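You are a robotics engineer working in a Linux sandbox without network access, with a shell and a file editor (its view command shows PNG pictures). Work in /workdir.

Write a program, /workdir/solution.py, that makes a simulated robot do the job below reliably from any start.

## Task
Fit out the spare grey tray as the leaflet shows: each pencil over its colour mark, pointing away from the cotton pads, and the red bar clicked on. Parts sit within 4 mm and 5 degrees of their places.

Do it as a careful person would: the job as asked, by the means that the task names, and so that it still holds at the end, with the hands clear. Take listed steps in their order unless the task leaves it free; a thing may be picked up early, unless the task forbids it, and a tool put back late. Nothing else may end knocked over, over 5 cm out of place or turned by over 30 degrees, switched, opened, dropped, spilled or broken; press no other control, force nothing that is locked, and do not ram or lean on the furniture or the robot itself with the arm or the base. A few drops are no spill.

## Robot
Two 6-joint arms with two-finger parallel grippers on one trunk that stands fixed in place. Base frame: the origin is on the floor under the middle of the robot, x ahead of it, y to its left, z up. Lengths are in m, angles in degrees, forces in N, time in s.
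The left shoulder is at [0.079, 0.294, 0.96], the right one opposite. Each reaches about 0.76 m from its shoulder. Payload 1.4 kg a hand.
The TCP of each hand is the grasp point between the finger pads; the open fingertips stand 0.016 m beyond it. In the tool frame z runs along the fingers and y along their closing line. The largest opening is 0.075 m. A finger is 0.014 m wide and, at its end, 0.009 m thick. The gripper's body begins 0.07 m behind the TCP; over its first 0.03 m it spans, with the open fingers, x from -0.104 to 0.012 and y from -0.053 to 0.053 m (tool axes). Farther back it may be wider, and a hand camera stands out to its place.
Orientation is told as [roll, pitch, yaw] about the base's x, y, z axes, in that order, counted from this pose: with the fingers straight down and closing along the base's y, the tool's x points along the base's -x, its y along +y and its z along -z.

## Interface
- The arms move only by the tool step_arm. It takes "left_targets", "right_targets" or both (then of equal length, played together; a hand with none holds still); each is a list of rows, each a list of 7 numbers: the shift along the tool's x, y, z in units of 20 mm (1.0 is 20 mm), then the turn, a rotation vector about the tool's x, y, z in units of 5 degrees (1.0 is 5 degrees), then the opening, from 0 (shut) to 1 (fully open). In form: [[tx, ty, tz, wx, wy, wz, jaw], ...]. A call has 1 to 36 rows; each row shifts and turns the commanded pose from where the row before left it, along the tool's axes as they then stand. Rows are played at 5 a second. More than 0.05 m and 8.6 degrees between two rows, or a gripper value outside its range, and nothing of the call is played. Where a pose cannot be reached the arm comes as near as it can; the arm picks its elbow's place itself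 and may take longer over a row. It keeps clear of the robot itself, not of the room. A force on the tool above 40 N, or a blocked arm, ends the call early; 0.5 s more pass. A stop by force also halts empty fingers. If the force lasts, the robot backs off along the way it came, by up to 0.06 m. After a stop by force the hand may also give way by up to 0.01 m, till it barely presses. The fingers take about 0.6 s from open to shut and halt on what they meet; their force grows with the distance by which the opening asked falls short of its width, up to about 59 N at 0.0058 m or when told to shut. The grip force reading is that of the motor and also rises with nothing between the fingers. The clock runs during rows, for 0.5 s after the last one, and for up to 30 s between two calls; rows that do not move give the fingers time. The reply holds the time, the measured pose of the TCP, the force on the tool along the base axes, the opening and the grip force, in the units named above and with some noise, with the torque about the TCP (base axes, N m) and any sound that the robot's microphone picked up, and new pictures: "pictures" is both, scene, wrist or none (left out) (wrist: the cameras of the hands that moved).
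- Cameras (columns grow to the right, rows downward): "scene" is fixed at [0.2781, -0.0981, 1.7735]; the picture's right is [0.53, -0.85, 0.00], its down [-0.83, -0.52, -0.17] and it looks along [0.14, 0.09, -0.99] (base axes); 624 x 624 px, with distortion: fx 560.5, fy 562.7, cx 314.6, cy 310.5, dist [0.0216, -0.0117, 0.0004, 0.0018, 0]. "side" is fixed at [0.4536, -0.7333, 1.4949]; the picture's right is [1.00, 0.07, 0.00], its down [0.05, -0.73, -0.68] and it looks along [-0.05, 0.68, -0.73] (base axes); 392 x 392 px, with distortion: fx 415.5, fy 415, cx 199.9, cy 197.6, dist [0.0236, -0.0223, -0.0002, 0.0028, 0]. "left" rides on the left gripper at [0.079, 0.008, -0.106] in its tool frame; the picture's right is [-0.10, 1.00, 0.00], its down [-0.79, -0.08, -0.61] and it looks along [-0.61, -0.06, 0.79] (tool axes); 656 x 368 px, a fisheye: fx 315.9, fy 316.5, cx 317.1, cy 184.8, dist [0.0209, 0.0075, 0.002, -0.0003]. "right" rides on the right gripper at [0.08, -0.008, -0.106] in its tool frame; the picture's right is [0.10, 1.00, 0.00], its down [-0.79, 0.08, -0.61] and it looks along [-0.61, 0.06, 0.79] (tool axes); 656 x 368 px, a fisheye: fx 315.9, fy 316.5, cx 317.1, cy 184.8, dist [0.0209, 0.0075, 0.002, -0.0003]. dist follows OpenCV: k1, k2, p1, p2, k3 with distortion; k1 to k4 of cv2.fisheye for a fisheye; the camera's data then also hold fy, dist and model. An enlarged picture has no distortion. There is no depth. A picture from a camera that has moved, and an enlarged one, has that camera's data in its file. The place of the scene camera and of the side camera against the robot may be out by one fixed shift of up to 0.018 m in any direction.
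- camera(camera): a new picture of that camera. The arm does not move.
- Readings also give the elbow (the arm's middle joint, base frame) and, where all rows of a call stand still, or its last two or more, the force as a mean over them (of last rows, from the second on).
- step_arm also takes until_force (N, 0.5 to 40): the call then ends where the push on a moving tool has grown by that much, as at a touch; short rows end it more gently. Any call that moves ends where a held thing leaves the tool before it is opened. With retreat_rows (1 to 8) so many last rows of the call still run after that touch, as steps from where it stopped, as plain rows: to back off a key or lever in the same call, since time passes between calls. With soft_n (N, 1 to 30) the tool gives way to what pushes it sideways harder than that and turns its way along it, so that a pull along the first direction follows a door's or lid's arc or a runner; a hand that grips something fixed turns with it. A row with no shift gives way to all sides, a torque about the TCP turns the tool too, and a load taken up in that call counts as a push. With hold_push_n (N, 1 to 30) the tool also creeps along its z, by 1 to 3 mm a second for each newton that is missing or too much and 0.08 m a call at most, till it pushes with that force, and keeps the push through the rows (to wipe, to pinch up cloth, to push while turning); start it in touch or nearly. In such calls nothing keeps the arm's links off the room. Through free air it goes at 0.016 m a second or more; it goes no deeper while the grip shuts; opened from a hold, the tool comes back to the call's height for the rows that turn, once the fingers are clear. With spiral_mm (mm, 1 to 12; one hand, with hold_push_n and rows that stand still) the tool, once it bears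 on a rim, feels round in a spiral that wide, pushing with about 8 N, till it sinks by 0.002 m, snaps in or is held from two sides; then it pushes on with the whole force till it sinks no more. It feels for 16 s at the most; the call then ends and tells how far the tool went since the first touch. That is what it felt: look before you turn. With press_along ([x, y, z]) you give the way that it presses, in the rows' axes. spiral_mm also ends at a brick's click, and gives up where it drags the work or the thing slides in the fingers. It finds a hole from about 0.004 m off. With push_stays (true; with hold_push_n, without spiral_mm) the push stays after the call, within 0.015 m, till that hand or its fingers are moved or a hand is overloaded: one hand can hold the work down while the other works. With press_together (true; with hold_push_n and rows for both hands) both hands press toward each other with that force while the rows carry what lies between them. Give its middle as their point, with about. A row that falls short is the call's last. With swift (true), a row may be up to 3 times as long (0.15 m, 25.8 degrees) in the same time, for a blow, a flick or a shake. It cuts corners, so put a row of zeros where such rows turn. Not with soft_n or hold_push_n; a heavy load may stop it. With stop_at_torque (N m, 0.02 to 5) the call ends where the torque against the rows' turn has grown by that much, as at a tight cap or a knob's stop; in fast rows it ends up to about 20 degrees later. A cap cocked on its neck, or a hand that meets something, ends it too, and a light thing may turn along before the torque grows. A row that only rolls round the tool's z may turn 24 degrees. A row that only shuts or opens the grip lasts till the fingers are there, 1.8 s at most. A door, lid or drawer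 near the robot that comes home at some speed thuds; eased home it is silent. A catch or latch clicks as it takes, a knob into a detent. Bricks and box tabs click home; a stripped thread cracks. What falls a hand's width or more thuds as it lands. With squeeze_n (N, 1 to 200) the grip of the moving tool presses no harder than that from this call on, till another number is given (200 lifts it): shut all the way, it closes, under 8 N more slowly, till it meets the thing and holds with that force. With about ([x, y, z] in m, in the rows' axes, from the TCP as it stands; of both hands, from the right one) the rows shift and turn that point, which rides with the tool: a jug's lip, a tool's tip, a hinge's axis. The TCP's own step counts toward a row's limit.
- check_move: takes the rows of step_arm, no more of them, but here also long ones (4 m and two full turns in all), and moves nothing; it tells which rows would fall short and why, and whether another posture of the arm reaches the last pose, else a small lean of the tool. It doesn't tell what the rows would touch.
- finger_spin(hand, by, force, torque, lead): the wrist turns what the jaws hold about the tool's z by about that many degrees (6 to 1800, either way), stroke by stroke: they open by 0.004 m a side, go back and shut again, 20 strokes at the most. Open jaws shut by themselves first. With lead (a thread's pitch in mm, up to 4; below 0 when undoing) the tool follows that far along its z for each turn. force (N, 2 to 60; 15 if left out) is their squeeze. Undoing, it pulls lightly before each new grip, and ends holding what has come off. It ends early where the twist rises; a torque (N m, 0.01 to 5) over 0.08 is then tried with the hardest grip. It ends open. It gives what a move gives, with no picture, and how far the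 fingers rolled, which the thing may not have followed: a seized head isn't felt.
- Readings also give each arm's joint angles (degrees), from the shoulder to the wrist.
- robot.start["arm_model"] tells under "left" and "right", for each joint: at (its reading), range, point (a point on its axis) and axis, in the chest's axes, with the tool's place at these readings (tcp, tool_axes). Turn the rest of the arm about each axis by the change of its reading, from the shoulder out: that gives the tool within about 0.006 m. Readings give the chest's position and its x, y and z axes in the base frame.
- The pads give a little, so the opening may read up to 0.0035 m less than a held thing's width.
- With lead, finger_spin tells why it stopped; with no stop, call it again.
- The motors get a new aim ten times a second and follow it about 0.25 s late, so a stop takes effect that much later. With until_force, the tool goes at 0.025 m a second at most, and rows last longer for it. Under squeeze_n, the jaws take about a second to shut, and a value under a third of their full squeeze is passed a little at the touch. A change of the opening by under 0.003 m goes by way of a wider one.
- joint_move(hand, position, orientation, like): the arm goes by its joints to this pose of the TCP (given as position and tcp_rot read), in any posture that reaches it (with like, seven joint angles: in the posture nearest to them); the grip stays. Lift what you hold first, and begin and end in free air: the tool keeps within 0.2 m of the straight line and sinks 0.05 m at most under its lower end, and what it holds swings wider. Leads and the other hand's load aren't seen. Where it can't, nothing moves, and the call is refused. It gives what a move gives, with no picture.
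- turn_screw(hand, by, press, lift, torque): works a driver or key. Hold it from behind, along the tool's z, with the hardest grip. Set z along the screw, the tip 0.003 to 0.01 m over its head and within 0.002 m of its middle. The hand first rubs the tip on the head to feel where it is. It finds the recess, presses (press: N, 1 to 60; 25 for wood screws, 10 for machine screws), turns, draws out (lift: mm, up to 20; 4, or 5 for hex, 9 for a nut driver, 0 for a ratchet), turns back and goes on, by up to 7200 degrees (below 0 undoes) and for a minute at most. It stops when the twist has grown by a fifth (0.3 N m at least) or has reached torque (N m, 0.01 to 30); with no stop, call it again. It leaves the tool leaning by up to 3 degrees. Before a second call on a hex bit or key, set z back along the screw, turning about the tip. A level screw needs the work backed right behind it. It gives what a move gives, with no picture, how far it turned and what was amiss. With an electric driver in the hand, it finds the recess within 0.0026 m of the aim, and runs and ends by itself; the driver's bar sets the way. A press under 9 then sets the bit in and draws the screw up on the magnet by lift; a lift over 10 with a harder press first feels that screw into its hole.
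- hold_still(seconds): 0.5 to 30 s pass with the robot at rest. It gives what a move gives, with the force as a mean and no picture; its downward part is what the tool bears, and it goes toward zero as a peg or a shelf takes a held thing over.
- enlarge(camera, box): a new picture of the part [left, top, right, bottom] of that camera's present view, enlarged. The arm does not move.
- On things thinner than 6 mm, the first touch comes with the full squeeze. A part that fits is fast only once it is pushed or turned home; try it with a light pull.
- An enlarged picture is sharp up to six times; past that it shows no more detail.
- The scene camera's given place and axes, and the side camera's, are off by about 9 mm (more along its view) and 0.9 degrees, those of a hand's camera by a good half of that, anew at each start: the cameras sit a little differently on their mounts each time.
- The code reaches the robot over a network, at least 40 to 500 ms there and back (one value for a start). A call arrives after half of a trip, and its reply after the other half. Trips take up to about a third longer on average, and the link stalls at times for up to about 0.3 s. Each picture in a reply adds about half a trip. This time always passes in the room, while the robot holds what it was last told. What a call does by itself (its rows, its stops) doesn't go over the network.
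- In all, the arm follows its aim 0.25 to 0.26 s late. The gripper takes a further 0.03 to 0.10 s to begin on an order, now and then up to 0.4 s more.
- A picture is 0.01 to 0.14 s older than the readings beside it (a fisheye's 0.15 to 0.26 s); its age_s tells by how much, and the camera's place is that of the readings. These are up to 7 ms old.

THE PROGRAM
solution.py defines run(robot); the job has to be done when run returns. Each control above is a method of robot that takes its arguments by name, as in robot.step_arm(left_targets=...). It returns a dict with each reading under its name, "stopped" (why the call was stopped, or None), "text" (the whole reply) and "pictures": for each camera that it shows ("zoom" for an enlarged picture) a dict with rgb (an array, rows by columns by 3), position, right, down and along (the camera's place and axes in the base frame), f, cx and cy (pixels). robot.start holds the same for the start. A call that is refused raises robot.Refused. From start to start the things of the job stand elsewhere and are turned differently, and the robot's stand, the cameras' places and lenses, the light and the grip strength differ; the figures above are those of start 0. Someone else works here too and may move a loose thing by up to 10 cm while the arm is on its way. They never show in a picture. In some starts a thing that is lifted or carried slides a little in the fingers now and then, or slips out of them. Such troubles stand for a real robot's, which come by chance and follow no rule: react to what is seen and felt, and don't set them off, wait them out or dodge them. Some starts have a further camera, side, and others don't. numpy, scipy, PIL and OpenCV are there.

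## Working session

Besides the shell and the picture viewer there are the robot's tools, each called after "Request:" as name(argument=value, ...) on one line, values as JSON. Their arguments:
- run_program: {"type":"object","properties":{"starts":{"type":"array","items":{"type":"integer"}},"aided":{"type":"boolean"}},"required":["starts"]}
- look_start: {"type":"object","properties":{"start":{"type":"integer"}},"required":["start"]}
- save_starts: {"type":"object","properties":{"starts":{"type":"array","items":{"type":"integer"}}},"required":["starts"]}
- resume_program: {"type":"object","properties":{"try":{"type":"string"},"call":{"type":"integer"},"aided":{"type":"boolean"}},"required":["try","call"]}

Start 0 reads:
time_s: 0.0
left_position: [0.3421, 0.1999, 0.9656]
left_tcp_rot: [0.5, -0.3, -0.1]
left_wrist_force: [-0.5, 1.0, 0.4]
left_wrist_torque: [-0.01, 0.01, -0.02]
left_opening: 0.0749
left_grip_force: 0.0
left_joint angles: [17.4, 15.0, 0.0, 90.8, 74.1, 90.6, 17.2]
left_elbow: [0.1451, 0.2744, 1.2153]
right_position: [0.2805, -0.4399, 0.9651]
right_tcp_rot: [-0.6, 0.3, -0.3]
right_wrist_force: [1.7, 0.0, -0.2]
right_wrist_torque: [0.01, -0.01, 0.01]
right_opening: 0.0753
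right_grip_force: 0.1
right_joint angles: [-27.5, 6.0, 0.0, 101.7, 72.2, 90.7, -27.2]
right_elbow: [0.1024, -0.324, 1.2229]
chest position: [0.0, -0.0001, 0.9598]
chest axes: [[1.0, -0.0004, 0.0], [0.0004, 1.0, 0.0], [0.0, 0.0, 1.0]]
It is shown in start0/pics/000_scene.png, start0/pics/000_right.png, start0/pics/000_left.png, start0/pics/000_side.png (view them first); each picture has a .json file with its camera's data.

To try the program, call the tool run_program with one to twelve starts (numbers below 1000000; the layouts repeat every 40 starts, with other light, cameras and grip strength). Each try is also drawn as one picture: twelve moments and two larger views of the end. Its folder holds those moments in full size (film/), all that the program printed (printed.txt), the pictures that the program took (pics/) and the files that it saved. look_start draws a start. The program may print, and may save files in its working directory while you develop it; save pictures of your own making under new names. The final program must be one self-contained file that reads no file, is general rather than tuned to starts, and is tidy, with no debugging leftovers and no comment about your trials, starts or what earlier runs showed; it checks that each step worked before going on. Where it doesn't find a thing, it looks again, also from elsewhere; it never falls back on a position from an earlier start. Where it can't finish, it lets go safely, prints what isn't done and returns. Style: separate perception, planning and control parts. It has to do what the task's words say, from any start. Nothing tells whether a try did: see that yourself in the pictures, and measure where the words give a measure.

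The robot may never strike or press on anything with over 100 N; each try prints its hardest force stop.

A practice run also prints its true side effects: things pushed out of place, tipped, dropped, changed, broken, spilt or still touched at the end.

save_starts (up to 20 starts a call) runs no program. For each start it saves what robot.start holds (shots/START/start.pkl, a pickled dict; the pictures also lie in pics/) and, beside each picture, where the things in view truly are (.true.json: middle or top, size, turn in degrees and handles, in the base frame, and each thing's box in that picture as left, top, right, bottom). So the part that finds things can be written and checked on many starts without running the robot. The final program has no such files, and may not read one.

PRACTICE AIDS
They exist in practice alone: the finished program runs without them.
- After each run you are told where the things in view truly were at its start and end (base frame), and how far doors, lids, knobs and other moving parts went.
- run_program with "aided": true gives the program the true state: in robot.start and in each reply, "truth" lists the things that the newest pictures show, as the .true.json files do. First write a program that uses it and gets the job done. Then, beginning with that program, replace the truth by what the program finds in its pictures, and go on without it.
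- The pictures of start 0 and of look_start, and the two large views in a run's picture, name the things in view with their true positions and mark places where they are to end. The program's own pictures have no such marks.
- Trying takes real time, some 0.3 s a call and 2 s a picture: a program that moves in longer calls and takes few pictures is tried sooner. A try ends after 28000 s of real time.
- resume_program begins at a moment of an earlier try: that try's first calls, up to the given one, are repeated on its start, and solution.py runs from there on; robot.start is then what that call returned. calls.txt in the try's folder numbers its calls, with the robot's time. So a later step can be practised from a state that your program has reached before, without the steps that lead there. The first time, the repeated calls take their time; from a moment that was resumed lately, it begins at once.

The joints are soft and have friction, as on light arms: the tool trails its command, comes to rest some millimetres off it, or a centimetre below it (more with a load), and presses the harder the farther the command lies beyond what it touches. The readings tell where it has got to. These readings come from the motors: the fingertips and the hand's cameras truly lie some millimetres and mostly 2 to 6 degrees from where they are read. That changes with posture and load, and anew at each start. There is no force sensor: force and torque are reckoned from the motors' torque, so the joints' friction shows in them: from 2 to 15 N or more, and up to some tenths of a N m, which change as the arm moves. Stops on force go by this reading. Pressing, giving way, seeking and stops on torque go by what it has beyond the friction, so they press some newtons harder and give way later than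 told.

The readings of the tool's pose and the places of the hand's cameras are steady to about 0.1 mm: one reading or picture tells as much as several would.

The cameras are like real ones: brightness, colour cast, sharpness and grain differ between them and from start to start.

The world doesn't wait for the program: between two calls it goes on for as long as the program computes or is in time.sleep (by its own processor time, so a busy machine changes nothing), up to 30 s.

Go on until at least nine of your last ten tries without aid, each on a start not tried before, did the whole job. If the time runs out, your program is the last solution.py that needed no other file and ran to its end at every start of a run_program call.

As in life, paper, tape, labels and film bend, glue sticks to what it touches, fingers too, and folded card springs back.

```bash
cd /workdir; ls -laR . | head -50; cat start0/pics/*.json; nproc; free -g; python3 -V; pip list 2>/dev/null
```

```text
.:
total 16
drwxr-xr-x  4 agent agent 4096 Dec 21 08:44 .
drwxr-xr-x 22 root  root  4096 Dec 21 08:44 ..
drwxr-xr-x  2 agent agent 4096 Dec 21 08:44 pics
drwxr-xr-x  3 agent agent 4096 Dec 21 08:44 start0

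./pics:
total 8
drwxr-xr-x 2 agent agent 4096 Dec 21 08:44 .
drwxr-xr-x 4 agent agent 4096 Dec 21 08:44 ..

./start0:
total 12
drwxr-xr-x 3 agent agent 4096 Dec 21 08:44 .
drwxr-xr-x 4 agent agent 4096 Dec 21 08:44 ..
drwxr-xr-x 2 agent agent 4096 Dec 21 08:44 pics

./start0/pics:
total 1432
drwxr-xr-x 2 agent agent   4096 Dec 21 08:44 .
drwxr-xr-x 3 agent agent   4096 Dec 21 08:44 ..
-rw-r--r-- 1 agent agent    273 Jan  1  1970 000_left.json
-rw-r--r-- 1 agent agent 335270 Jan  1  1970 000_left.png
-rw-r--r-- 1 agent agent    271 Jan  1  1970 000_right.json
-rw-r--r-- 1 agent agent 330619 Jan  1  1970 000_right.png
-rw-r--r-- 1 agent agent    273 Jan  1  1970 000_scene.json
-rw-r--r-- 1 agent agent 541922 Jan  1  1970 000_scene.png
-rw-r--r-- 1 agent agent    276 Jan  1  1970 000_side.json
-rw-r--r-- 1 agent agent 225785 Jan  1  1970 000_side.png
{"position": [0.2615, 0.2055, 1.0715], "right": [0.1005, 0.9949, 0.0099], "down": [0.7834, -0.0853, 0.6155], "along": [0.6133, -0.0541, -0.788], "f": 315.9, "cx": 317.1, "cy": 184.8, "fy": 316.5, "dist": [0.0209, 0.0075, 0.002, -0.0003], "model": "fisheye", "age_s": 0.212}{"position": [0.202, -0.447, 1.0706], "right": [-0.0915, 0.9957, -0.0099], "down": [0.79, 0.0786, 0.6079], "along": [0.6062, 0.0477, -0.7939], "f": 315.9, "cx": 317.1, "cy": 184.8, "fy": 316.5, "dist": [0.0209, 0.0075, 0.002, -0.0003], "model": "fisheye", "age_s": 0.181}{"position": [0.2781, -0.0981, 1.7735], "right": [0.5317, -0.8469, 0.0], "down": [-0.835, -0.5242, -0.167], "along": [0.1414, 0.0888, -0.986], "f": 560.5, "cx": 314.6, "cy": 310.5, "fy": 562.7, "dist": [0.0216, -0.0117, 0.0004, 0.0018, 0], "model": "radial", "age_s": 0.12}{"position": [0.4536, -0.7333, 1.4949], "right": [0.9975, 0.0709, 0.0], "down": [0.0519, -0.7295, -0.682], "along": [-0.0484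, 0.6803, -0.7313], "f": 415.5, "cx": 199.9, "cy": 197.6, "fy": 415.0, "dist": [0.0236, -0.0223, -0.0002, 0.0028, 0], "model": "radial", "age_s": 0.127}2
               total        used        free      shared  buff/cache   available
Mem:               3           0           3           0           0           3
Swap:              0           0           0
Python 3.13.15
```

View /workdir/start0/pics/000_scene.png

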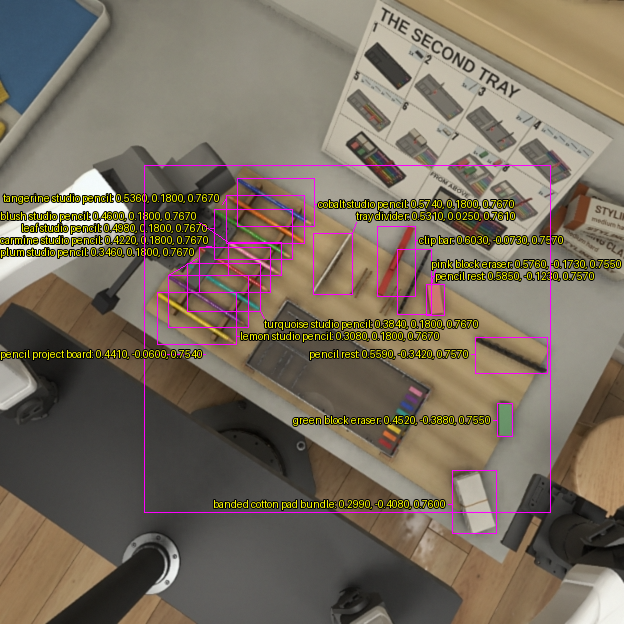

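View /workdir/start0/pics/000_right.png

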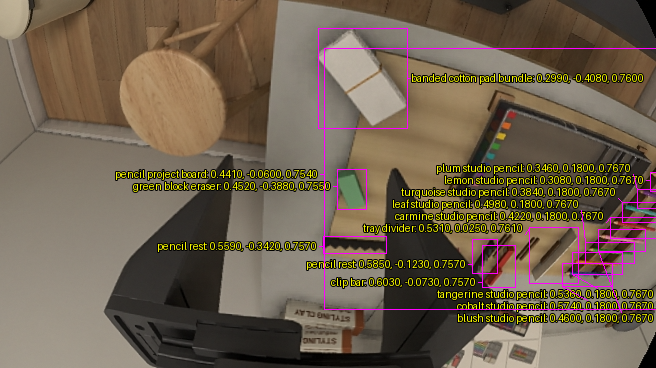

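View /workdir/start0/pics/000_left.png

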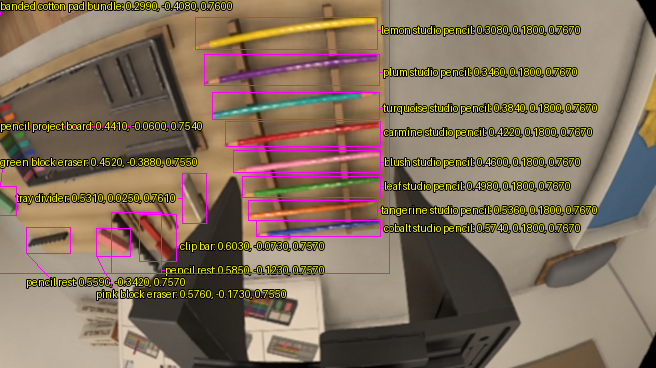

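View /workdir/start0/pics/000_side.png

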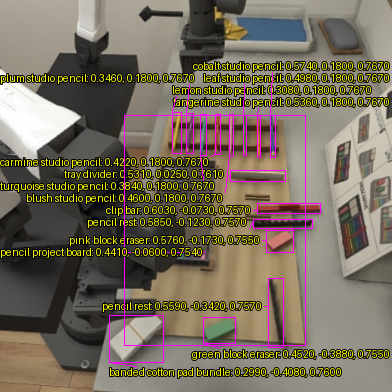

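Request:
save_starts(starts=[0,1,2,3,4,5,6,7,8,9,10,11,12,13,14,15,16,17,18,19])

```text
shots/0: start.pkl, pics/000_scene.true.json, pics/000_right.true.json, pics/000_left.true.json, pics/000_side.true.json
shots/1: start.pkl, pics/000_scene.true.json, pics/000_right.true.json, pics/000_left.true.json, pics/000_side.true.json
shots/2: start.pkl, pics/000_scene.true.json, pics/000_right.true.json, pics/000_left.true.json, pics/000_side.true.json
shots/3: start.pkl, pics/000_scene.true.json, pics/000_right.true.json, pics/000_left.true.json, pics/000_side.true.json
shots/4: start.pkl, pics/000_scene.true.json, pics/000_right.true.json, pics/000_left.true.json, pics/000_side.true.json
shots/5: start.pkl, pics/000_scene.true.json, pics/000_right.true.json, pics/000_left.true.json, pics/000_side.true.json
shots/6: start.pkl, pics/000_scene.true.json, pics/000_right.true.json, pics/000_left.true.json, pics/000_side.true.json
shots/7: start.pkl, pics/000_scene.true.json, pics/000_right.true.json, pics/000_left.true.json, pics/000_side.true.json
shots/8: start.pkl, pics/000_scene.true.json, pics/000_right.true.json, pics/000_left.true.json, pics/000_side.true.json
shots/9: start.pkl, pics/000_scene.true.json, pics/000_right.true.json, pics/000_left.true.json, pics/000_side.true.json
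shots/10: start.pkl, pics/000_scene.true.json, pics/000_right.true.json, pics/000_left.true.json, pics/000_side.true.json
shots/11: start.pkl, pics/000_scene.true.json, pics/000_right.true.json, pics/000_left.true.json, pics/000_side.true.json
shots/12: start.pkl, pics/000_scene.true.json, pics/000_right.true.json, pics/000_left.true.json, pics/000_side.true.json
shots/13: start.pkl, pics/000_scene.true.json, pics/000_right.true.json, pics/000_left.true.json, pics/000_side.true.json
shots/14: start.pkl, pics/000_scene.true.json, pics/000_right.true.json, pics/000_left.true.json, pics/000_side.true.json
shots/15: start.pkl, pics/000_scene.true.json, pics/000_right.true.json, pics/000_left.true.json, pics/000_side.true.json
shots/16: start.pkl, pics/000_scene.true.json, pics/000_right.true.json, pics/000_left.true.json, pics/000_side.true.json
shots/17: start.pkl, pics/000_scene.true.json, pics/000_right.true.json, pics/000_left.true.json, pics/000_side.true.json
shots/18: start.pkl, pics/000_scene.true.json, pics/000_right.true.json, pics/000_left.true.json, pics/000_side.true.json
shots/19: start.pkl, pics/000_scene.true.json, pics/000_right.true.json, pics/000_left.true.json, pics/000_side.true.json
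```

```bash
cd /workdir; cat > solution.py <<'E'
import numpy as np
from PIL import Image
def run(robot):
    print({k:(v if k!='pictures' else None) for k,v in robot.start.items()})
    print([m for m in dir(robot) if not m.startswith('_')])
    for n,b in [('leaf',[320,0,620,260]),('l1',[340,10,480,150]),('l2',[450,70,600,220]),('l3',[320,100,460,240]),('l4',[420,130,560,270]),('tray',[235,285,445,475]),('parts',[300,210,460,340])]:
        r=robot.enlarge(camera='scene',box=b)
        p=r['pictures']['zoom']
        print(n,{k:v for k,v in p.items() if k!='rgb'},p['rgb'].shape, r['text'])
        Image.fromarray(p['rgb']).save('z_'+n+'.png')
E
```

```text
(no output)
```

Request:
run_program(starts=[0], aided=true)

```text
start 0: the program ran to its end; ended at 3 s after 7 calls; force stops 0; side effects: none; picture: runs/002_start0/film.png
truly, at the start (base frame, m): tray divider middle [0.531, 0.025, 0.761], turned -90.0 degrees; pencil rest middle [0.559, -0.342, 0.757], turned -174.0 degrees; pencil rest middle [0.585, -0.123, 0.757], turned -85.0 degrees; carmine studio pencil middle [0.422, 0.18, 0.767], turned -90.0 degrees; tangerine studio pencil middle [0.536, 0.18, 0.767], turned 90.0 degrees; lemon studio pencil middle [0.308, 0.18, 0.767], turned -90.0 degrees; leaf studio pencil middle [0.498, 0.18, 0.767], turned -90.0 degrees; turquoise studio pencil middle [0.384, 0.18, 0.767], turned 90.0 degrees; cobalt studio pencil middle [0.574, 0.18, 0.767], turned -90.0 degrees; plum studio pencil middle [0.346, 0.18, 0.767], turned -90.0 degrees; blush studio pencil middle [0.46, 0.18, 0.767], turned -90.0 degrees; banded cotton pad bundle middle [0.299, -0.408, 0.76], turned 48.0 degrees; pink block eraser middle [0.576, -0.173, 0.755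], turned -52.0 degrees; green block eraser middle [0.452, -0.388, 0.755], turned -61.0 degrees; clip bar middle [0.603, -0.073, 0.757], turned 96.0 degrees; pencil project board middle [0.441, -0.06, 0.754], turned -90.0 degrees
truly, at the end (base frame, m): tray divider middle [0.531, 0.025, 0.761], turned -90.0 degrees; pencil rest middle [0.559, -0.342, 0.757], turned -174.0 degrees; pencil rest middle [0.585, -0.123, 0.757], turned -85.0 degrees; carmine studio pencil middle [0.422, 0.18, 0.767], turned -90.0 degrees; tangerine studio pencil middle [0.536, 0.18, 0.767], turned 90.0 degrees; lemon studio pencil middle [0.308, 0.18, 0.767], turned -90.0 degrees; leaf studio pencil middle [0.498, 0.18, 0.767], turned -90.0 degrees; turquoise studio pencil middle [0.384, 0.18, 0.767], turned 90.0 degrees; cobalt studio pencil middle [0.574, 0.18, 0.767], turned -90.0 degrees; plum studio pencil middle [0.346, 0.18, 0.767], turned -90.0 degrees; blush studio pencil middle [0.46, 0.18, 0.767], turned -90.0 degrees; banded cotton pad bundle middle [0.299, -0.408, 0.76], turned 48.0 degrees; pink block eraser middle [0.576, -0.173, 0.755], turned -52.0 degrees; green block eraser middle [0.452, -0.388, 0.755], turned -61.0 degrees; clip bar middle [0.603, -0.073, 0.757], turned 96.0 degrees; pencil project board middle [0.441, -0.06, 0.754], turned -90.0 degrees
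, 'axis': [[0.0, 0.0, 1.0], [0.4622, 0.8868, 0.0], [0.0, 0.0, 0.0], [0.4622, 0.8868, 0.0], [0.4622, 0.8868, 0.0], [-0.8868, 0.4622, -0.0004], [-0.0051, -0.0105, -0.9999]], 'slides': [False, False, False, False, False, False, False], 'tcp': [0.2807, -0.4399, 0.005], 'tool_axes': [[-1.0, 0.0054, 0.005], [0.0054, 0.9999, -0.0106], [-0.0051, -0.0105, -0.9999]]}}}
['Refused', 'start']
leaf {'position': array([ 0.2781, -0.0981,  1.7735]), 'right': array([ 0.5317, -0.8469,  0.    ]), 'down': array([-0.835 , -0.5242, -0.167 ]), 'along': array([ 0.1414,  0.0888, -0.986 ]), 'f': 1174.5, 'cx': -10.8, 'cy': 661.1, 'age_s': 0.116} (624, 624, 3) 2.10 times; it has an f, cx and cy of its own
l1 {'position': array([ 0.2781, -0.0981,  1.7735]), 'right': array([ 0.5317, -0.8469,  0.    ]), 'down': array([-0.835 , -0.5242, -0.167 ]), 'along': array([ 0.1414,  0.0888, -0.986 ]), 'f': 2505.5, 'cx': -111.7, 'cy': 1333.5, 'age_s': 0.071} (624, 624, 3) 4.47 times; it has an f, cx and cy of its own
l2 {'position': array([ 0.2781, -0.0981,  1.7735]), 'right': array([ 0.5317, -0.8469,  0.    ]), 'down': array([-0.835 , -0.5242, -0.167 ]), 'along': array([ 0.1414,  0.0888, -0.986 ]), 'f': 2350.9, 'cx': -563.9, 'cy': 999.7, 'age_s': 0.107} (624, 624, 3) 4.19 times; it has an f, cx and cy of its own
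l3 {'position': array([ 0.2781, -0.0981,  1.7735]), 'right': array([ 0.5317, -0.8469,  0.    ]), 'down': array([-0.835 , -0.5242, -0.167 ]), 'along': array([ 0.1414,  0.0888, -0.986 ]), 'f': 2504.0, 'cx': -23.5, 'cy': 935.5, 'age_s': 0.069} (624, 624, 3) 4.47 times; it has an f, cx and cy of its own
l4 {'position': array([ 0.2781, -0.0981,  1.7735]), 'right': array([ 0.5317, -0.8469,  0.    ]), 'down': array([-0.835 , -0.5242, -0.167 ]), 'along': array([ 0.1414,  0.0888, -0.986 ]), 'f': 2514.1, 'cx': -470.4, 'cy': 804.1, 'age_s': 0.098} (624, 624, 3) 4.49 times; it has an f, cx and cy of its own
tray {'position': array([ 0.2781, -0.0981,  1.7735]), 'right': array([ 0.5317, -0.8469,  0.    ]), 'down': array([-0.835 , -0.5242, -0.167 ]), 'along': array([ 0.1414,  0.0888, -0.986 ]), 'f': 1667.8, 'cx': 236.8, 'cy': 106.5, 'age_s': 0.066} (624, 624, 3) 2.98 times; it has an f, cx and cy of its own
parts {'position': array([ 0.2781, -0.0981,  1.7735]), 'right': array([ 0.5317, -0.8469,  0.    ]), 'down': array([-0.835 , -0.5242, -0.167 ]), 'along': array([ 0.1414,  0.0888, -0.986 ]), 'f': 2190.8, 'cx': 57.2, 'cy': 450.1, 'age_s': 0.085} (624, 624, 3) 3.91 times; it has an f, cx and cy of its own
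```

```bash
cd /workdir; ls -R runs/002_start0; cat runs/002_start0/printed.txt | head -c 14000; echo; cat shots/0/pics/000_scene.true.json
```

```text
runs/002_start0:
calls.txt
film
film.png
pics
printed.txt
solution.py
z_l1.png
z_l2.png
z_l3.png
z_l4.png
z_leaf.png
z_parts.png
z_tray.png

runs/002_start0/film:
00_0s.png
01_0s.png
02_0s.png
03_0s.png
04_0s.png
05_0s.png
06_3s.png
07_3s.png
08_3s.png
09_3s.png
10_3s.png
11_3s.png

runs/002_start0/pics:
000_left.json
000_left.png
000_right.json
000_right.png
000_scene.json
000_scene.png
000_side.json
000_side.png
001_zoom.json
001_zoom.png
002_zoom.json
002_zoom.png
003_zoom.json
003_zoom.png
004_zoom.json
004_zoom.png
005_zoom.json
005_zoom.png
006_zoom.json
006_zoom.png
007_zoom.json
007_zoom.png
{'stopped': None, 'text': 'time_s: 0.0\nleft_position: [0.3421, 0.1999, 0.9656]\nleft_tcp_rot: [0.5, -0.3, -0.1]\nleft_wrist_force: [-0.5, 1.0, 0.4]\nleft_wrist_torque: [-0.01, 0.01, -0.02]\nleft_opening: 0.0749\nleft_grip_force: 0.0\nleft_joint angles: [17.4, 15.0, 0.0, 90.8, 74.1, 90.6, 17.2]\nleft_elbow: [0.1451, 0.2744, 1.2153]\nright_position: [0.2805, -0.4399, 0.9651]\nright_tcp_rot: [-0.6, 0.3, -0.3]\nright_wrist_force: [1.7, 0.0, -0.2]\nright_wrist_torque: [0.01, -0.01, 0.01]\nright_opening: 0.0753\nright_grip_force: 0.1\nright_joint angles: [-27.5, 6.0, 0.0, 101.7, 72.2, 90.7, -27.2]\nright_elbow: [0.1024, -0.324, 1.2229]\nchest position: [0.0, -0.0001, 0.9598]\nchest axes: [[1.0, -0.0004, 0.0], [0.0004, 1.0, 0.0], [0.0, 0.0, 1.0]]', 'time_s': 0.0, 'left_position': [0.3421, 0.1999, 0.9656], 'left_tcp_rot': [0.5, -0.3, -0.1], 'left_wrist_force': [-0.5, 1.0, 0.4], 'left_wrist_torque': [-0.01, 0.01, -0.02], 'left_opening': 0.0749, 'left_grip_force': 0.0, 'left_joint angles': [17.4, 15.0, 0.0, 90.8, 74.1, 90.6, 17.2], 'left_elbow':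 [0.1451, 0.2744, 1.2153], 'right_position': [0.2805, -0.4399, 0.9651], 'right_tcp_rot': [-0.6, 0.3, -0.3], 'right_wrist_force': [1.7, 0.0, -0.2], 'right_wrist_torque': [0.01, -0.01, 0.01], 'right_opening': 0.0753, 'right_grip_force': 0.1, 'right_joint angles': [-27.5, 6.0, 0.0, 101.7, 72.2, 90.7, -27.2], 'right_elbow': [0.1024, -0.324, 1.2229], 'chest position': [0.0, -0.0001, 0.9598], 'chest axes': [[1.0, -0.0004, 0.0], [0.0004, 1.0, 0.0], [0.0, 0.0, 1.0]], 'truth': [{'name': 'tray divider', 'centre': [0.531, 0.025, 0.761], 'size': [0.003, 0.133, 0.026], 'yaw': -90.0, 'tilt': 0, 'foot_top_z': [0.748, 0.774]}, {'name': 'pencil rest', 'centre': [0.559, -0.342, 0.757], 'size': [0.006, 0.133, 0.018], 'yaw': -174.0, 'tilt': 0, 'foot_top_z': [0.748, 0.766]}, {'name': 'pencil rest', 'centre': [0.585, -0.123, 0.757], 'size': [0.006, 0.133, 0.018], 'yaw': -85.0, 'tilt': 0, 'foot_top_z': [0.748, 0.766]}, {'name': 'carmine studio pencil', 'centre': [0.422, 0.18, 0.767], 'size': [0.175, 0.007, 0.007], 'yaw': -90.0, 'tilt': 0, 'foot_top_z': [0.763, 0.771]}, {'name': 'tangerine studio pencil', 'centre': [0.536, 0.18, 0.767], 'size': [0.175, 0.007, 0.007], 'yaw': 90.0, 'tilt': 0, 'foot_top_z': [0.763, 0.771]}, {'name': 'lemon studio pencil', 'centre': [0.308, 0.18, 0.767], 'size': [0.175, 0.007, 0.007], 'yaw': -90.0, 'tilt': 0, 'foot_top_z': [0.763, 0.771]}, {'name': 'leaf studio pencil', 'centre': [0.498, 0.18, 0.767], 'size': [0.175, 0.007, 0.007], 'yaw': -90.0, 'tilt': 0, 'foot_top_z': [0.763, 0.771]}, {'name': 'turquoise studio pencil', 'centre': [0.384, 0.18, 0.767], 'size': [0.175, 0.007, 0.007], 'yaw': 90.0, 'tilt': 0, 'foot_top_z': [0.763, 0.771]}, {'name': 'cobalt studio pencil', 'centre': [0.574, 0.18, 0.767], 'size': [0.175, 0.007, 0.007], 'yaw': -90.0, 'tilt': 0, 'foot_top_z':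 [0.763, 0.771]}, {'name': 'plum studio pencil', 'centre': [0.346, 0.18, 0.767], 'size': [0.175, 0.007, 0.007], 'yaw': -90.0, 'tilt': 0, 'foot_top_z': [0.763, 0.771]}, {'name': 'blush studio pencil', 'centre': [0.46, 0.18, 0.767], 'size': [0.175, 0.007, 0.007], 'yaw': -90.0, 'tilt': 0, 'foot_top_z': [0.763, 0.771]}, {'name': 'banded cotton pad bundle', 'centre': [0.299, -0.408, 0.76], 'size': [0.096, 0.044, 0.025], 'yaw': 48.0, 'tilt': 8, 'foot_top_z': [0.74, 0.779]}, {'name': 'pink block eraser', 'centre': [0.576, -0.173, 0.755], 'size': [0.024, 0.056, 0.015], 'yaw': -52.0, 'tilt': 0, 'foot_top_z': [0.748, 0.763]}, {'name': 'green block eraser', 'centre': [0.452, -0.388, 0.755], 'size': [0.024, 0.056, 0.015], 'yaw': -61.0, 'tilt': 0, 'foot_top_z': [0.748, 0.763]}, {'name': 'clip bar', 'centre': [0.603, -0.073, 0.757], 'size': [0.014, 0.147, 0.023], 'yaw': 96.0, 'tilt': 2, 'foot_top_z': [0.743, 0.771]}, {'name': 'pencil project board', 'centre': [0.441, -0.06, 0.754], 'size': [0.68, 0.34, 0.029], 'yaw': -90.0, 'tilt': 0, 'foot_top_z': [0.74, 0.769]}], 'pictures': None, 'arm_model': {'left': {'at': [17.37, 15.03, 0.0, 90.77, 74.1, 90.59, 17.25], 'range': [[-148.0, 173.0], [-88.0, 118.0], [0.0, 0.0], [2.0, 175.0], [-88.0, 88.0], [2.0, 178.0], [-118.0, 118.0]], 'point': [[0.06, 0.3, -0.0409], [0.0791, 0.294, 0.0], [0.0791, 0.294, 0.0], [0.1444, 0.2736, 0.255], [0.385, 0.1983, 0.246], [0.4228, 0.1865, 0.172], [0.3853, 0.1986, 0.1367]], 'axis': [[0.0, 0.0, -1.0], [0.2985, 0.9544, 0.0], [0.0, 0.0, 0.0], [0.2985, 0.9544, 0.0], [0.2985, 0.9544, 0.0], [0.9544, -0.2985, 0.0017], [-0.0047, -0.0094, 0.9999]], 'slides': [False, False, False, False, False, False, False], 'tcp': [0.3419, 0.2, 0.0055], 'tool_axes': [[-1.0, 0.002, -0.0047], [0.002, 1.0, 0.0094], [0.0047, 0.0094, -0.9999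]]}, 'right': {'at': [-27.53, 6.04, 0.0, 101.7, 72.24, 90.67, -27.22], 'range': [[-148.0, 173.0], [-88.0, 118.0], [0.0, 0.0], [2.0, 175.0], [-88.0, 88.0], [2.0, 178.0], [-118.0, 118.0]], 'point': [[0.06, -0.3, -0.0409], [0.0777, -0.3092, 0.0], [0.0777, -0.3092, 0.0], [0.1024, -0.3221, 0.2625], [0.3255, -0.4384, 0.245], [0.3606, -0.4566, 0.1711], [0.3254, -0.4388, 0.1358]], 'axis': [[0.0, 0.0, 1.0], [0.4622, 0.8868, 0.0], [0.0, 0.0, 0.0], [0.4622, 0.8868, 0.0], [0.4622, 0.8868, 0.0], [-0.8868, 0.4622, -0.0004], [-0.0051, -0.0105, -0.9999]], 'slides': [False, False, False, False, False, False, False], 'tcp': [0.2807, -0.4399, 0.005], 'tool_axes': [[-1.0, 0.0054, 0.005], [0.0054, 0.9999, -0.0106], [-0.0051, -0.0105, -0.9999]]}}}
['Refused', 'start']
leaf {'position': array([ 0.2781, -0.0981,  1.7735]), 'right': array([ 0.5317, -0.8469,  0.    ]), 'down': array([-0.835 , -0.5242, -0.167 ]), 'along': array([ 0.1414,  0.0888, -0.986 ]), 'f': 1174.5, 'cx': -10.8, 'cy': 661.1, 'age_s': 0.116} (624, 624, 3) 2.10 times; it has an f, cx and cy of its own
l1 {'position': array([ 0.2781, -0.0981,  1.7735]), 'right': array([ 0.5317, -0.8469,  0.    ]), 'down': array([-0.835 , -0.5242, -0.167 ]), 'along': array([ 0.1414,  0.0888, -0.986 ]), 'f': 2505.5, 'cx': -111.7, 'cy': 1333.5, 'age_s': 0.071} (624, 624, 3) 4.47 times; it has an f, cx and cy of its own
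l2 {'position': array([ 0.2781, -0.0981,  1.7735]), 'right': array([ 0.5317, -0.8469,  0.    ]), 'down': array([-0.835 , -0.5242, -0.167 ]), 'along': array([ 0.1414,  0.0888, -0.986 ]), 'f': 2350.9, 'cx': -563.9, 'cy': 999.7, 'age_s': 0.107} (624, 624, 3) 4.19 times; it has an f, cx and cy of its own
l3 {'position': array([ 0.2781, -0.0981,  1.7735]), 'right': array([ 0.5317, -0.8469,  0.    ]), 'down': array([-0.835 , -0.5242, -0.167 ]), 'along': array([ 0.1414,  0.0888, -0.986 ]), 'f': 2504.0, 'cx': -23.5, 'cy': 935.5, 'age_s': 0.069} (624, 624, 3) 4.47 times; it has an f, cx and cy of its own
l4 {'position': array([ 0.2781, -0.0981,  1.7735]), 'right': array([ 0.5317, -0.8469,  0.    ]), 'down': array([-0.835 , -0.5242, -0.167 ]), 'along': array([ 0.1414,  0.0888, -0.986 ]), 'f': 2514.1, 'cx': -470.4, 'cy': 804.1, 'age_s': 0.098} (624, 624, 3) 4.49 times; it has an f, cx and cy of its own
tray {'position': array([ 0.2781, -0.0981,  1.7735]), 'right': array([ 0.5317, -0.8469,  0.    ]), 'down': array([-0.835 , -0.5242, -0.167 ]), 'along': array([ 0.1414,  0.0888, -0.986 ]), 'f': 1667.8, 'cx': 236.8, 'cy': 106.5, 'age_s': 0.066} (624, 624, 3) 2.98 times; it has an f, cx and cy of its own
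parts {'position': array([ 0.2781, -0.0981,  1.7735]), 'right': array([ 0.5317, -0.8469,  0.    ]), 'down': array([-0.835 , -0.5242, -0.167 ]), 'along': array([ 0.1414,  0.0888, -0.986 ]), 'f': 2190.8, 'cx': 57.2, 'cy': 450.1, 'age_s': 0.085} (624, 624, 3) 3.91 times; it has an f, cx and cy of its own

{"time_s": 0.0, "things": [{"name": "tray divider", "centre": [0.531, 0.025, 0.761], "size": [0.003, 0.133, 0.026], "yaw": -90.0, "tilt": 0, "foot_top_z": [0.748, 0.774], "box": [313, 233, 352, 294]}, {"name": "pencil rest", "centre": [0.559, -0.342, 0.757], "size": [0.006, 0.133, 0.018], "yaw": -174.0, "tilt": 0, "foot_top_z": [0.748, 0.766], "box": [475, 337, 547, 373]}, {"name": "pencil rest", "centre": [0.585, -0.123, 0.757], "size": [0.006, 0.133, 0.018], "yaw": -85.0, "tilt": 0, "foot_top_z": [0.748, 0.766], "box": [397, 249, 431, 314]}, {"name": "carmine studio pencil", "centre": [0.422, 0.18, 0.767], "size": [0.175, 0.007, 0.007], "yaw": -90.0, "tilt": 0, "foot_top_z": [0.763, 0.771], "box": [199, 247, 270, 292]}, {"name": "tangerine studio pencil", "centre": [0.536, 0.18, 0.767], "size": [0.175, 0.007, 0.007], "yaw": 90.0, "tilt": 0, "foot_top_z": [0.763, 0.771], "box": [226, 195, 304, 243]}, {"name": "lemon studio pencil", "centre": [0.308, 0.18, 0.767], "size": [0.175, 0.007, 0.007], "yaw": -90.0, "tilt": 0, "foot_top_z": [0.763, 0.771], "box": [157, 292, 236, 344]}, {"name": "leaf studio pencil", "centre": [0.498, 0.18, 0.767], "size": [0.175, 0.007, 0.007], "yaw": -90.0, "tilt": 0, "foot_top_z": [0.763, 0.771], "box": [214, 209, 292, 259]}, {"name": "turquoise studio pencil", "centre": [0.384, 0.18, 0.767], "size": [0.175, 0.007, 0.007], "yaw": 90.0, "tilt": 0, "foot_top_z": [0.763, 0.771], "box": [187, 263, 260, 311]}, {"name": "cobalt studio pencil", "centre":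 [0.574, 0.18, 0.767], "size": [0.175, 0.007, 0.007], "yaw": -90.0, "tilt": 0, "foot_top_z": [0.763, 0.771], "box": [237, 178, 314, 226]}, {"name": "plum studio pencil", "centre": [0.346, 0.18, 0.767], "size": [0.175, 0.007, 0.007], "yaw": -90.0, "tilt": 0, "foot_top_z": [0.763, 0.771], "box": [168, 275, 248, 327]}, {"name": "blush studio pencil", "centre": [0.46, 0.18, 0.767], "size": [0.175, 0.007, 0.007], "yaw": -90.0, "tilt": 0, "foot_top_z": [0.763, 0.771], "box": [228, 242, 281, 275]}, {"name": "banded cotton pad bundle", "centre": [0.299, -0.408, 0.76], "size": [0.096, 0.044, 0.025], "yaw": 48.0, "tilt": 8, "foot_top_z": [0.74, 0.779], "box": [452, 470, 496, 533]}, {"name": "pink block eraser", "centre": [0.576, -0.173, 0.755], "size": [0.024, 0.056, 0.015], "yaw": -52.0, "tilt": 0, "foot_top_z": [0.748, 0.763], "box": [426, 284, 444, 315]}, {"name": "green block eraser", "centre": [0.452, -0.388, 0.755], "size": [0.024, 0.056, 0.015], "yaw": -61.0, "tilt": 0, "foot_top_z": [0.748, 0.763], "box": [497, 403, 512, 436]}, {"name": "clip bar", "centre": [0.603, -0.073, 0.757], "size": [0.014, 0.147, 0.023], "yaw": 96.0, "tilt": 2, "foot_top_z": [0.743, 0.771], "box": [377, 226, 415, 296]}, {"name": "pencil project board", "centre": [0.441, -0.06, 0.754], "size": [0.68, 0.34, 0.029], "yaw": -90.0, "tilt": 0, "foot_top_z": [0.74, 0.769], "box": [144, 165, 550, 512]}]}
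```

View /workdir/runs/002_start0/z_leaf.png

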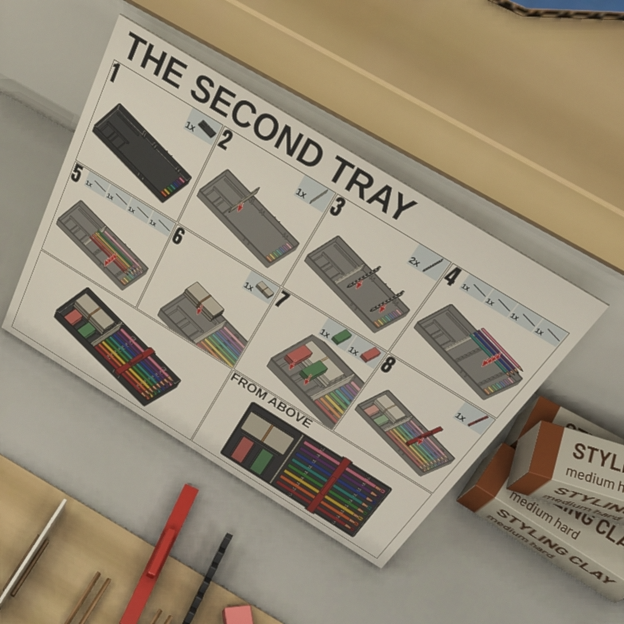

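View /workdir/runs/002_start0/film.png

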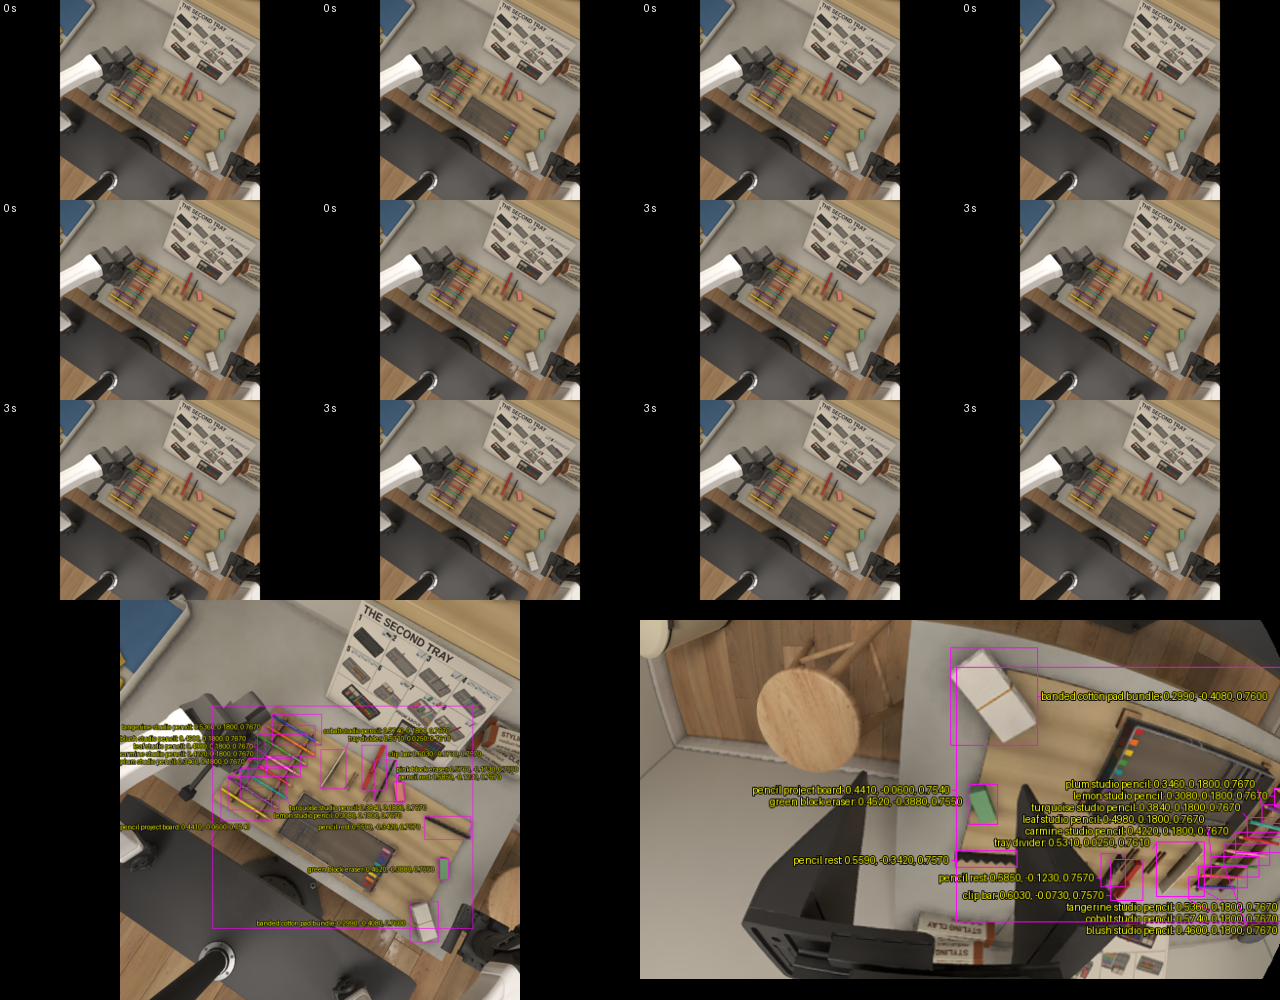

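View /workdir/runs/002_start0/z_l1.png

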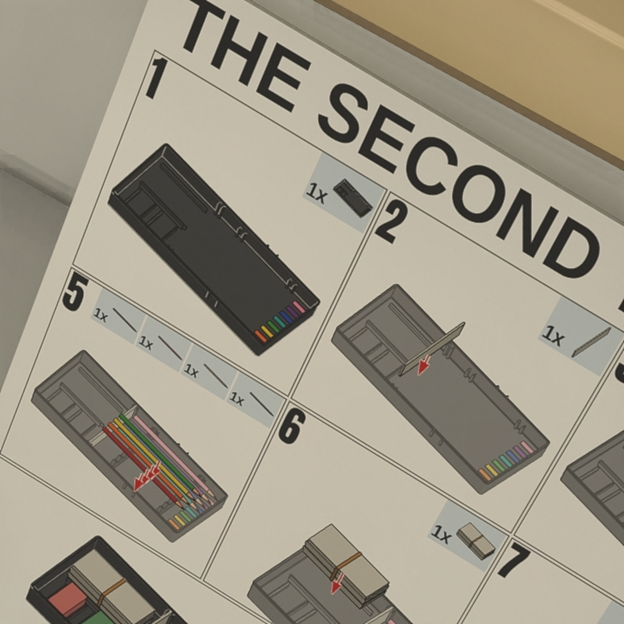

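View /workdir/runs/002_start0/z_l2.png

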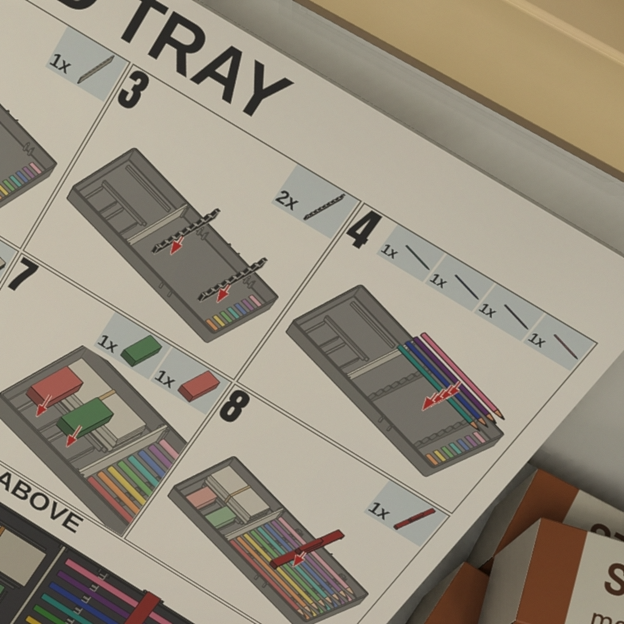

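View /workdir/runs/002_start0/z_l4.png

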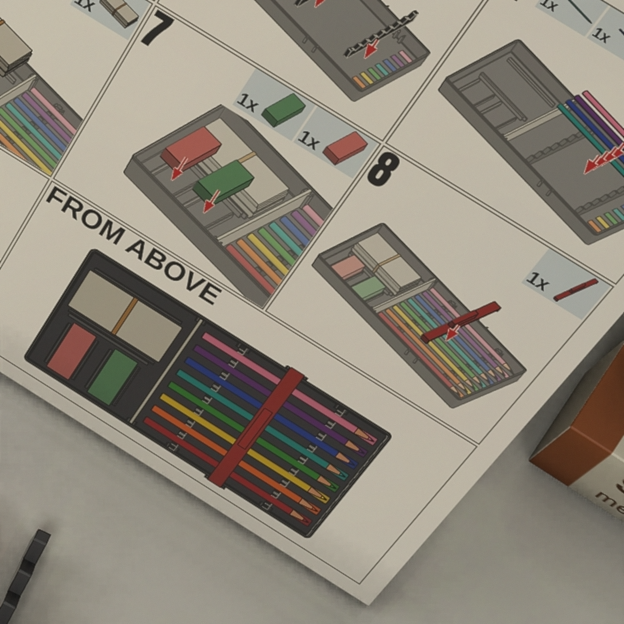

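View /workdir/runs/002_start0/z_tray.png

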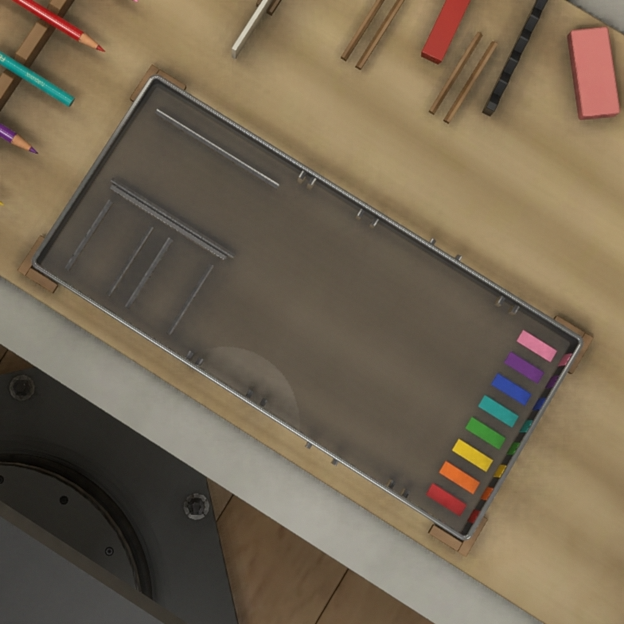

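View /workdir/runs/002_start0/z_parts.png

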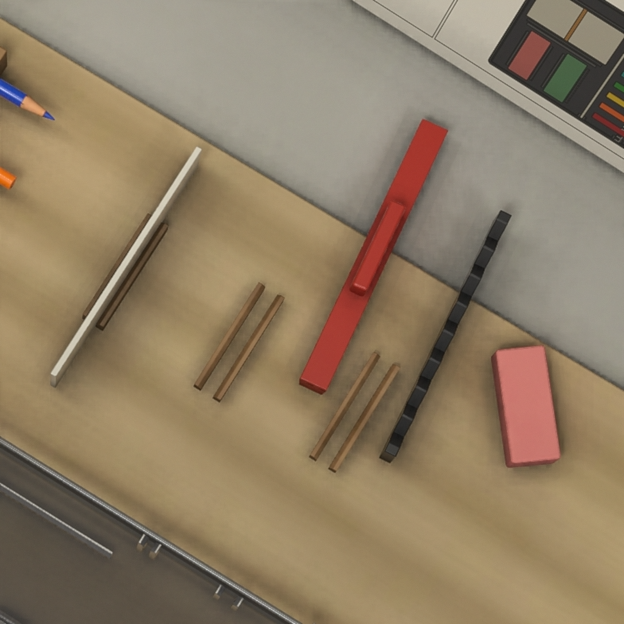

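Request:
save_starts(starts=[40,41,42,43,44,45,46,47,48,49,50,51,52,53,54,55,56,57,58,59])

```text
shots/40: start.pkl, pics/000_scene.true.json, pics/000_right.true.json, pics/000_left.true.json, pics/000_side.true.json
shots/41: start.pkl, pics/000_scene.true.json, pics/000_right.true.json, pics/000_left.true.json, pics/000_side.true.json
shots/42: start.pkl, pics/000_scene.true.json, pics/000_right.true.json, pics/000_left.true.json, pics/000_side.true.json
shots/43: start.pkl, pics/000_scene.true.json, pics/000_right.true.json, pics/000_left.true.json, pics/000_side.true.json
shots/44: start.pkl, pics/000_scene.true.json, pics/000_right.true.json, pics/000_left.true.json, pics/000_side.true.json
shots/45: start.pkl, pics/000_scene.true.json, pics/000_right.true.json, pics/000_left.true.json, pics/000_side.true.json
shots/46: start.pkl, pics/000_scene.true.json, pics/000_right.true.json, pics/000_left.true.json, pics/000_side.true.json
shots/47: start.pkl, pics/000_scene.true.json, pics/000_right.true.json, pics/000_left.true.json, pics/000_side.true.json
shots/48: start.pkl, pics/000_scene.true.json, pics/000_right.true.json, pics/000_left.true.json, pics/000_side.true.json
shots/49: start.pkl, pics/000_scene.true.json, pics/000_right.true.json, pics/000_left.true.json, pics/000_side.true.json
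shots/50: start.pkl, pics/000_scene.true.json, pics/000_right.true.json, pics/000_left.true.json, pics/000_side.true.json
shots/51: start.pkl, pics/000_scene.true.json, pics/000_right.true.json, pics/000_left.true.json, pics/000_side.true.json
shots/52: start.pkl, pics/000_scene.true.json, pics/000_right.true.json, pics/000_left.true.json, pics/000_side.true.json
shots/53: start.pkl, pics/000_scene.true.json, pics/000_right.true.json, pics/000_left.true.json, pics/000_side.true.json
shots/54: start.pkl, pics/000_scene.true.json, pics/000_right.true.json, pics/000_left.true.json, pics/000_side.true.json
shots/55: start.pkl, pics/000_scene.true.json, pics/000_right.true.json, pics/000_left.true.json, pics/000_side.true.json
shots/56: start.pkl, pics/000_scene.true.json, pics/000_right.true.json, pics/000_left.true.json, pics/000_side.true.json
shots/57: start.pkl, pics/000_scene.true.json, pics/000_right.true.json, pics/000_left.true.json, pics/000_side.true.json
shots/58: start.pkl, pics/000_scene.true.json, pics/000_right.true.json, pics/000_left.true.json, pics/000_side.true.json
shots/59: start.pkl, pics/000_scene.true.json, pics/000_right.true.json, pics/000_left.true.json, pics/000_side.true.json
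```

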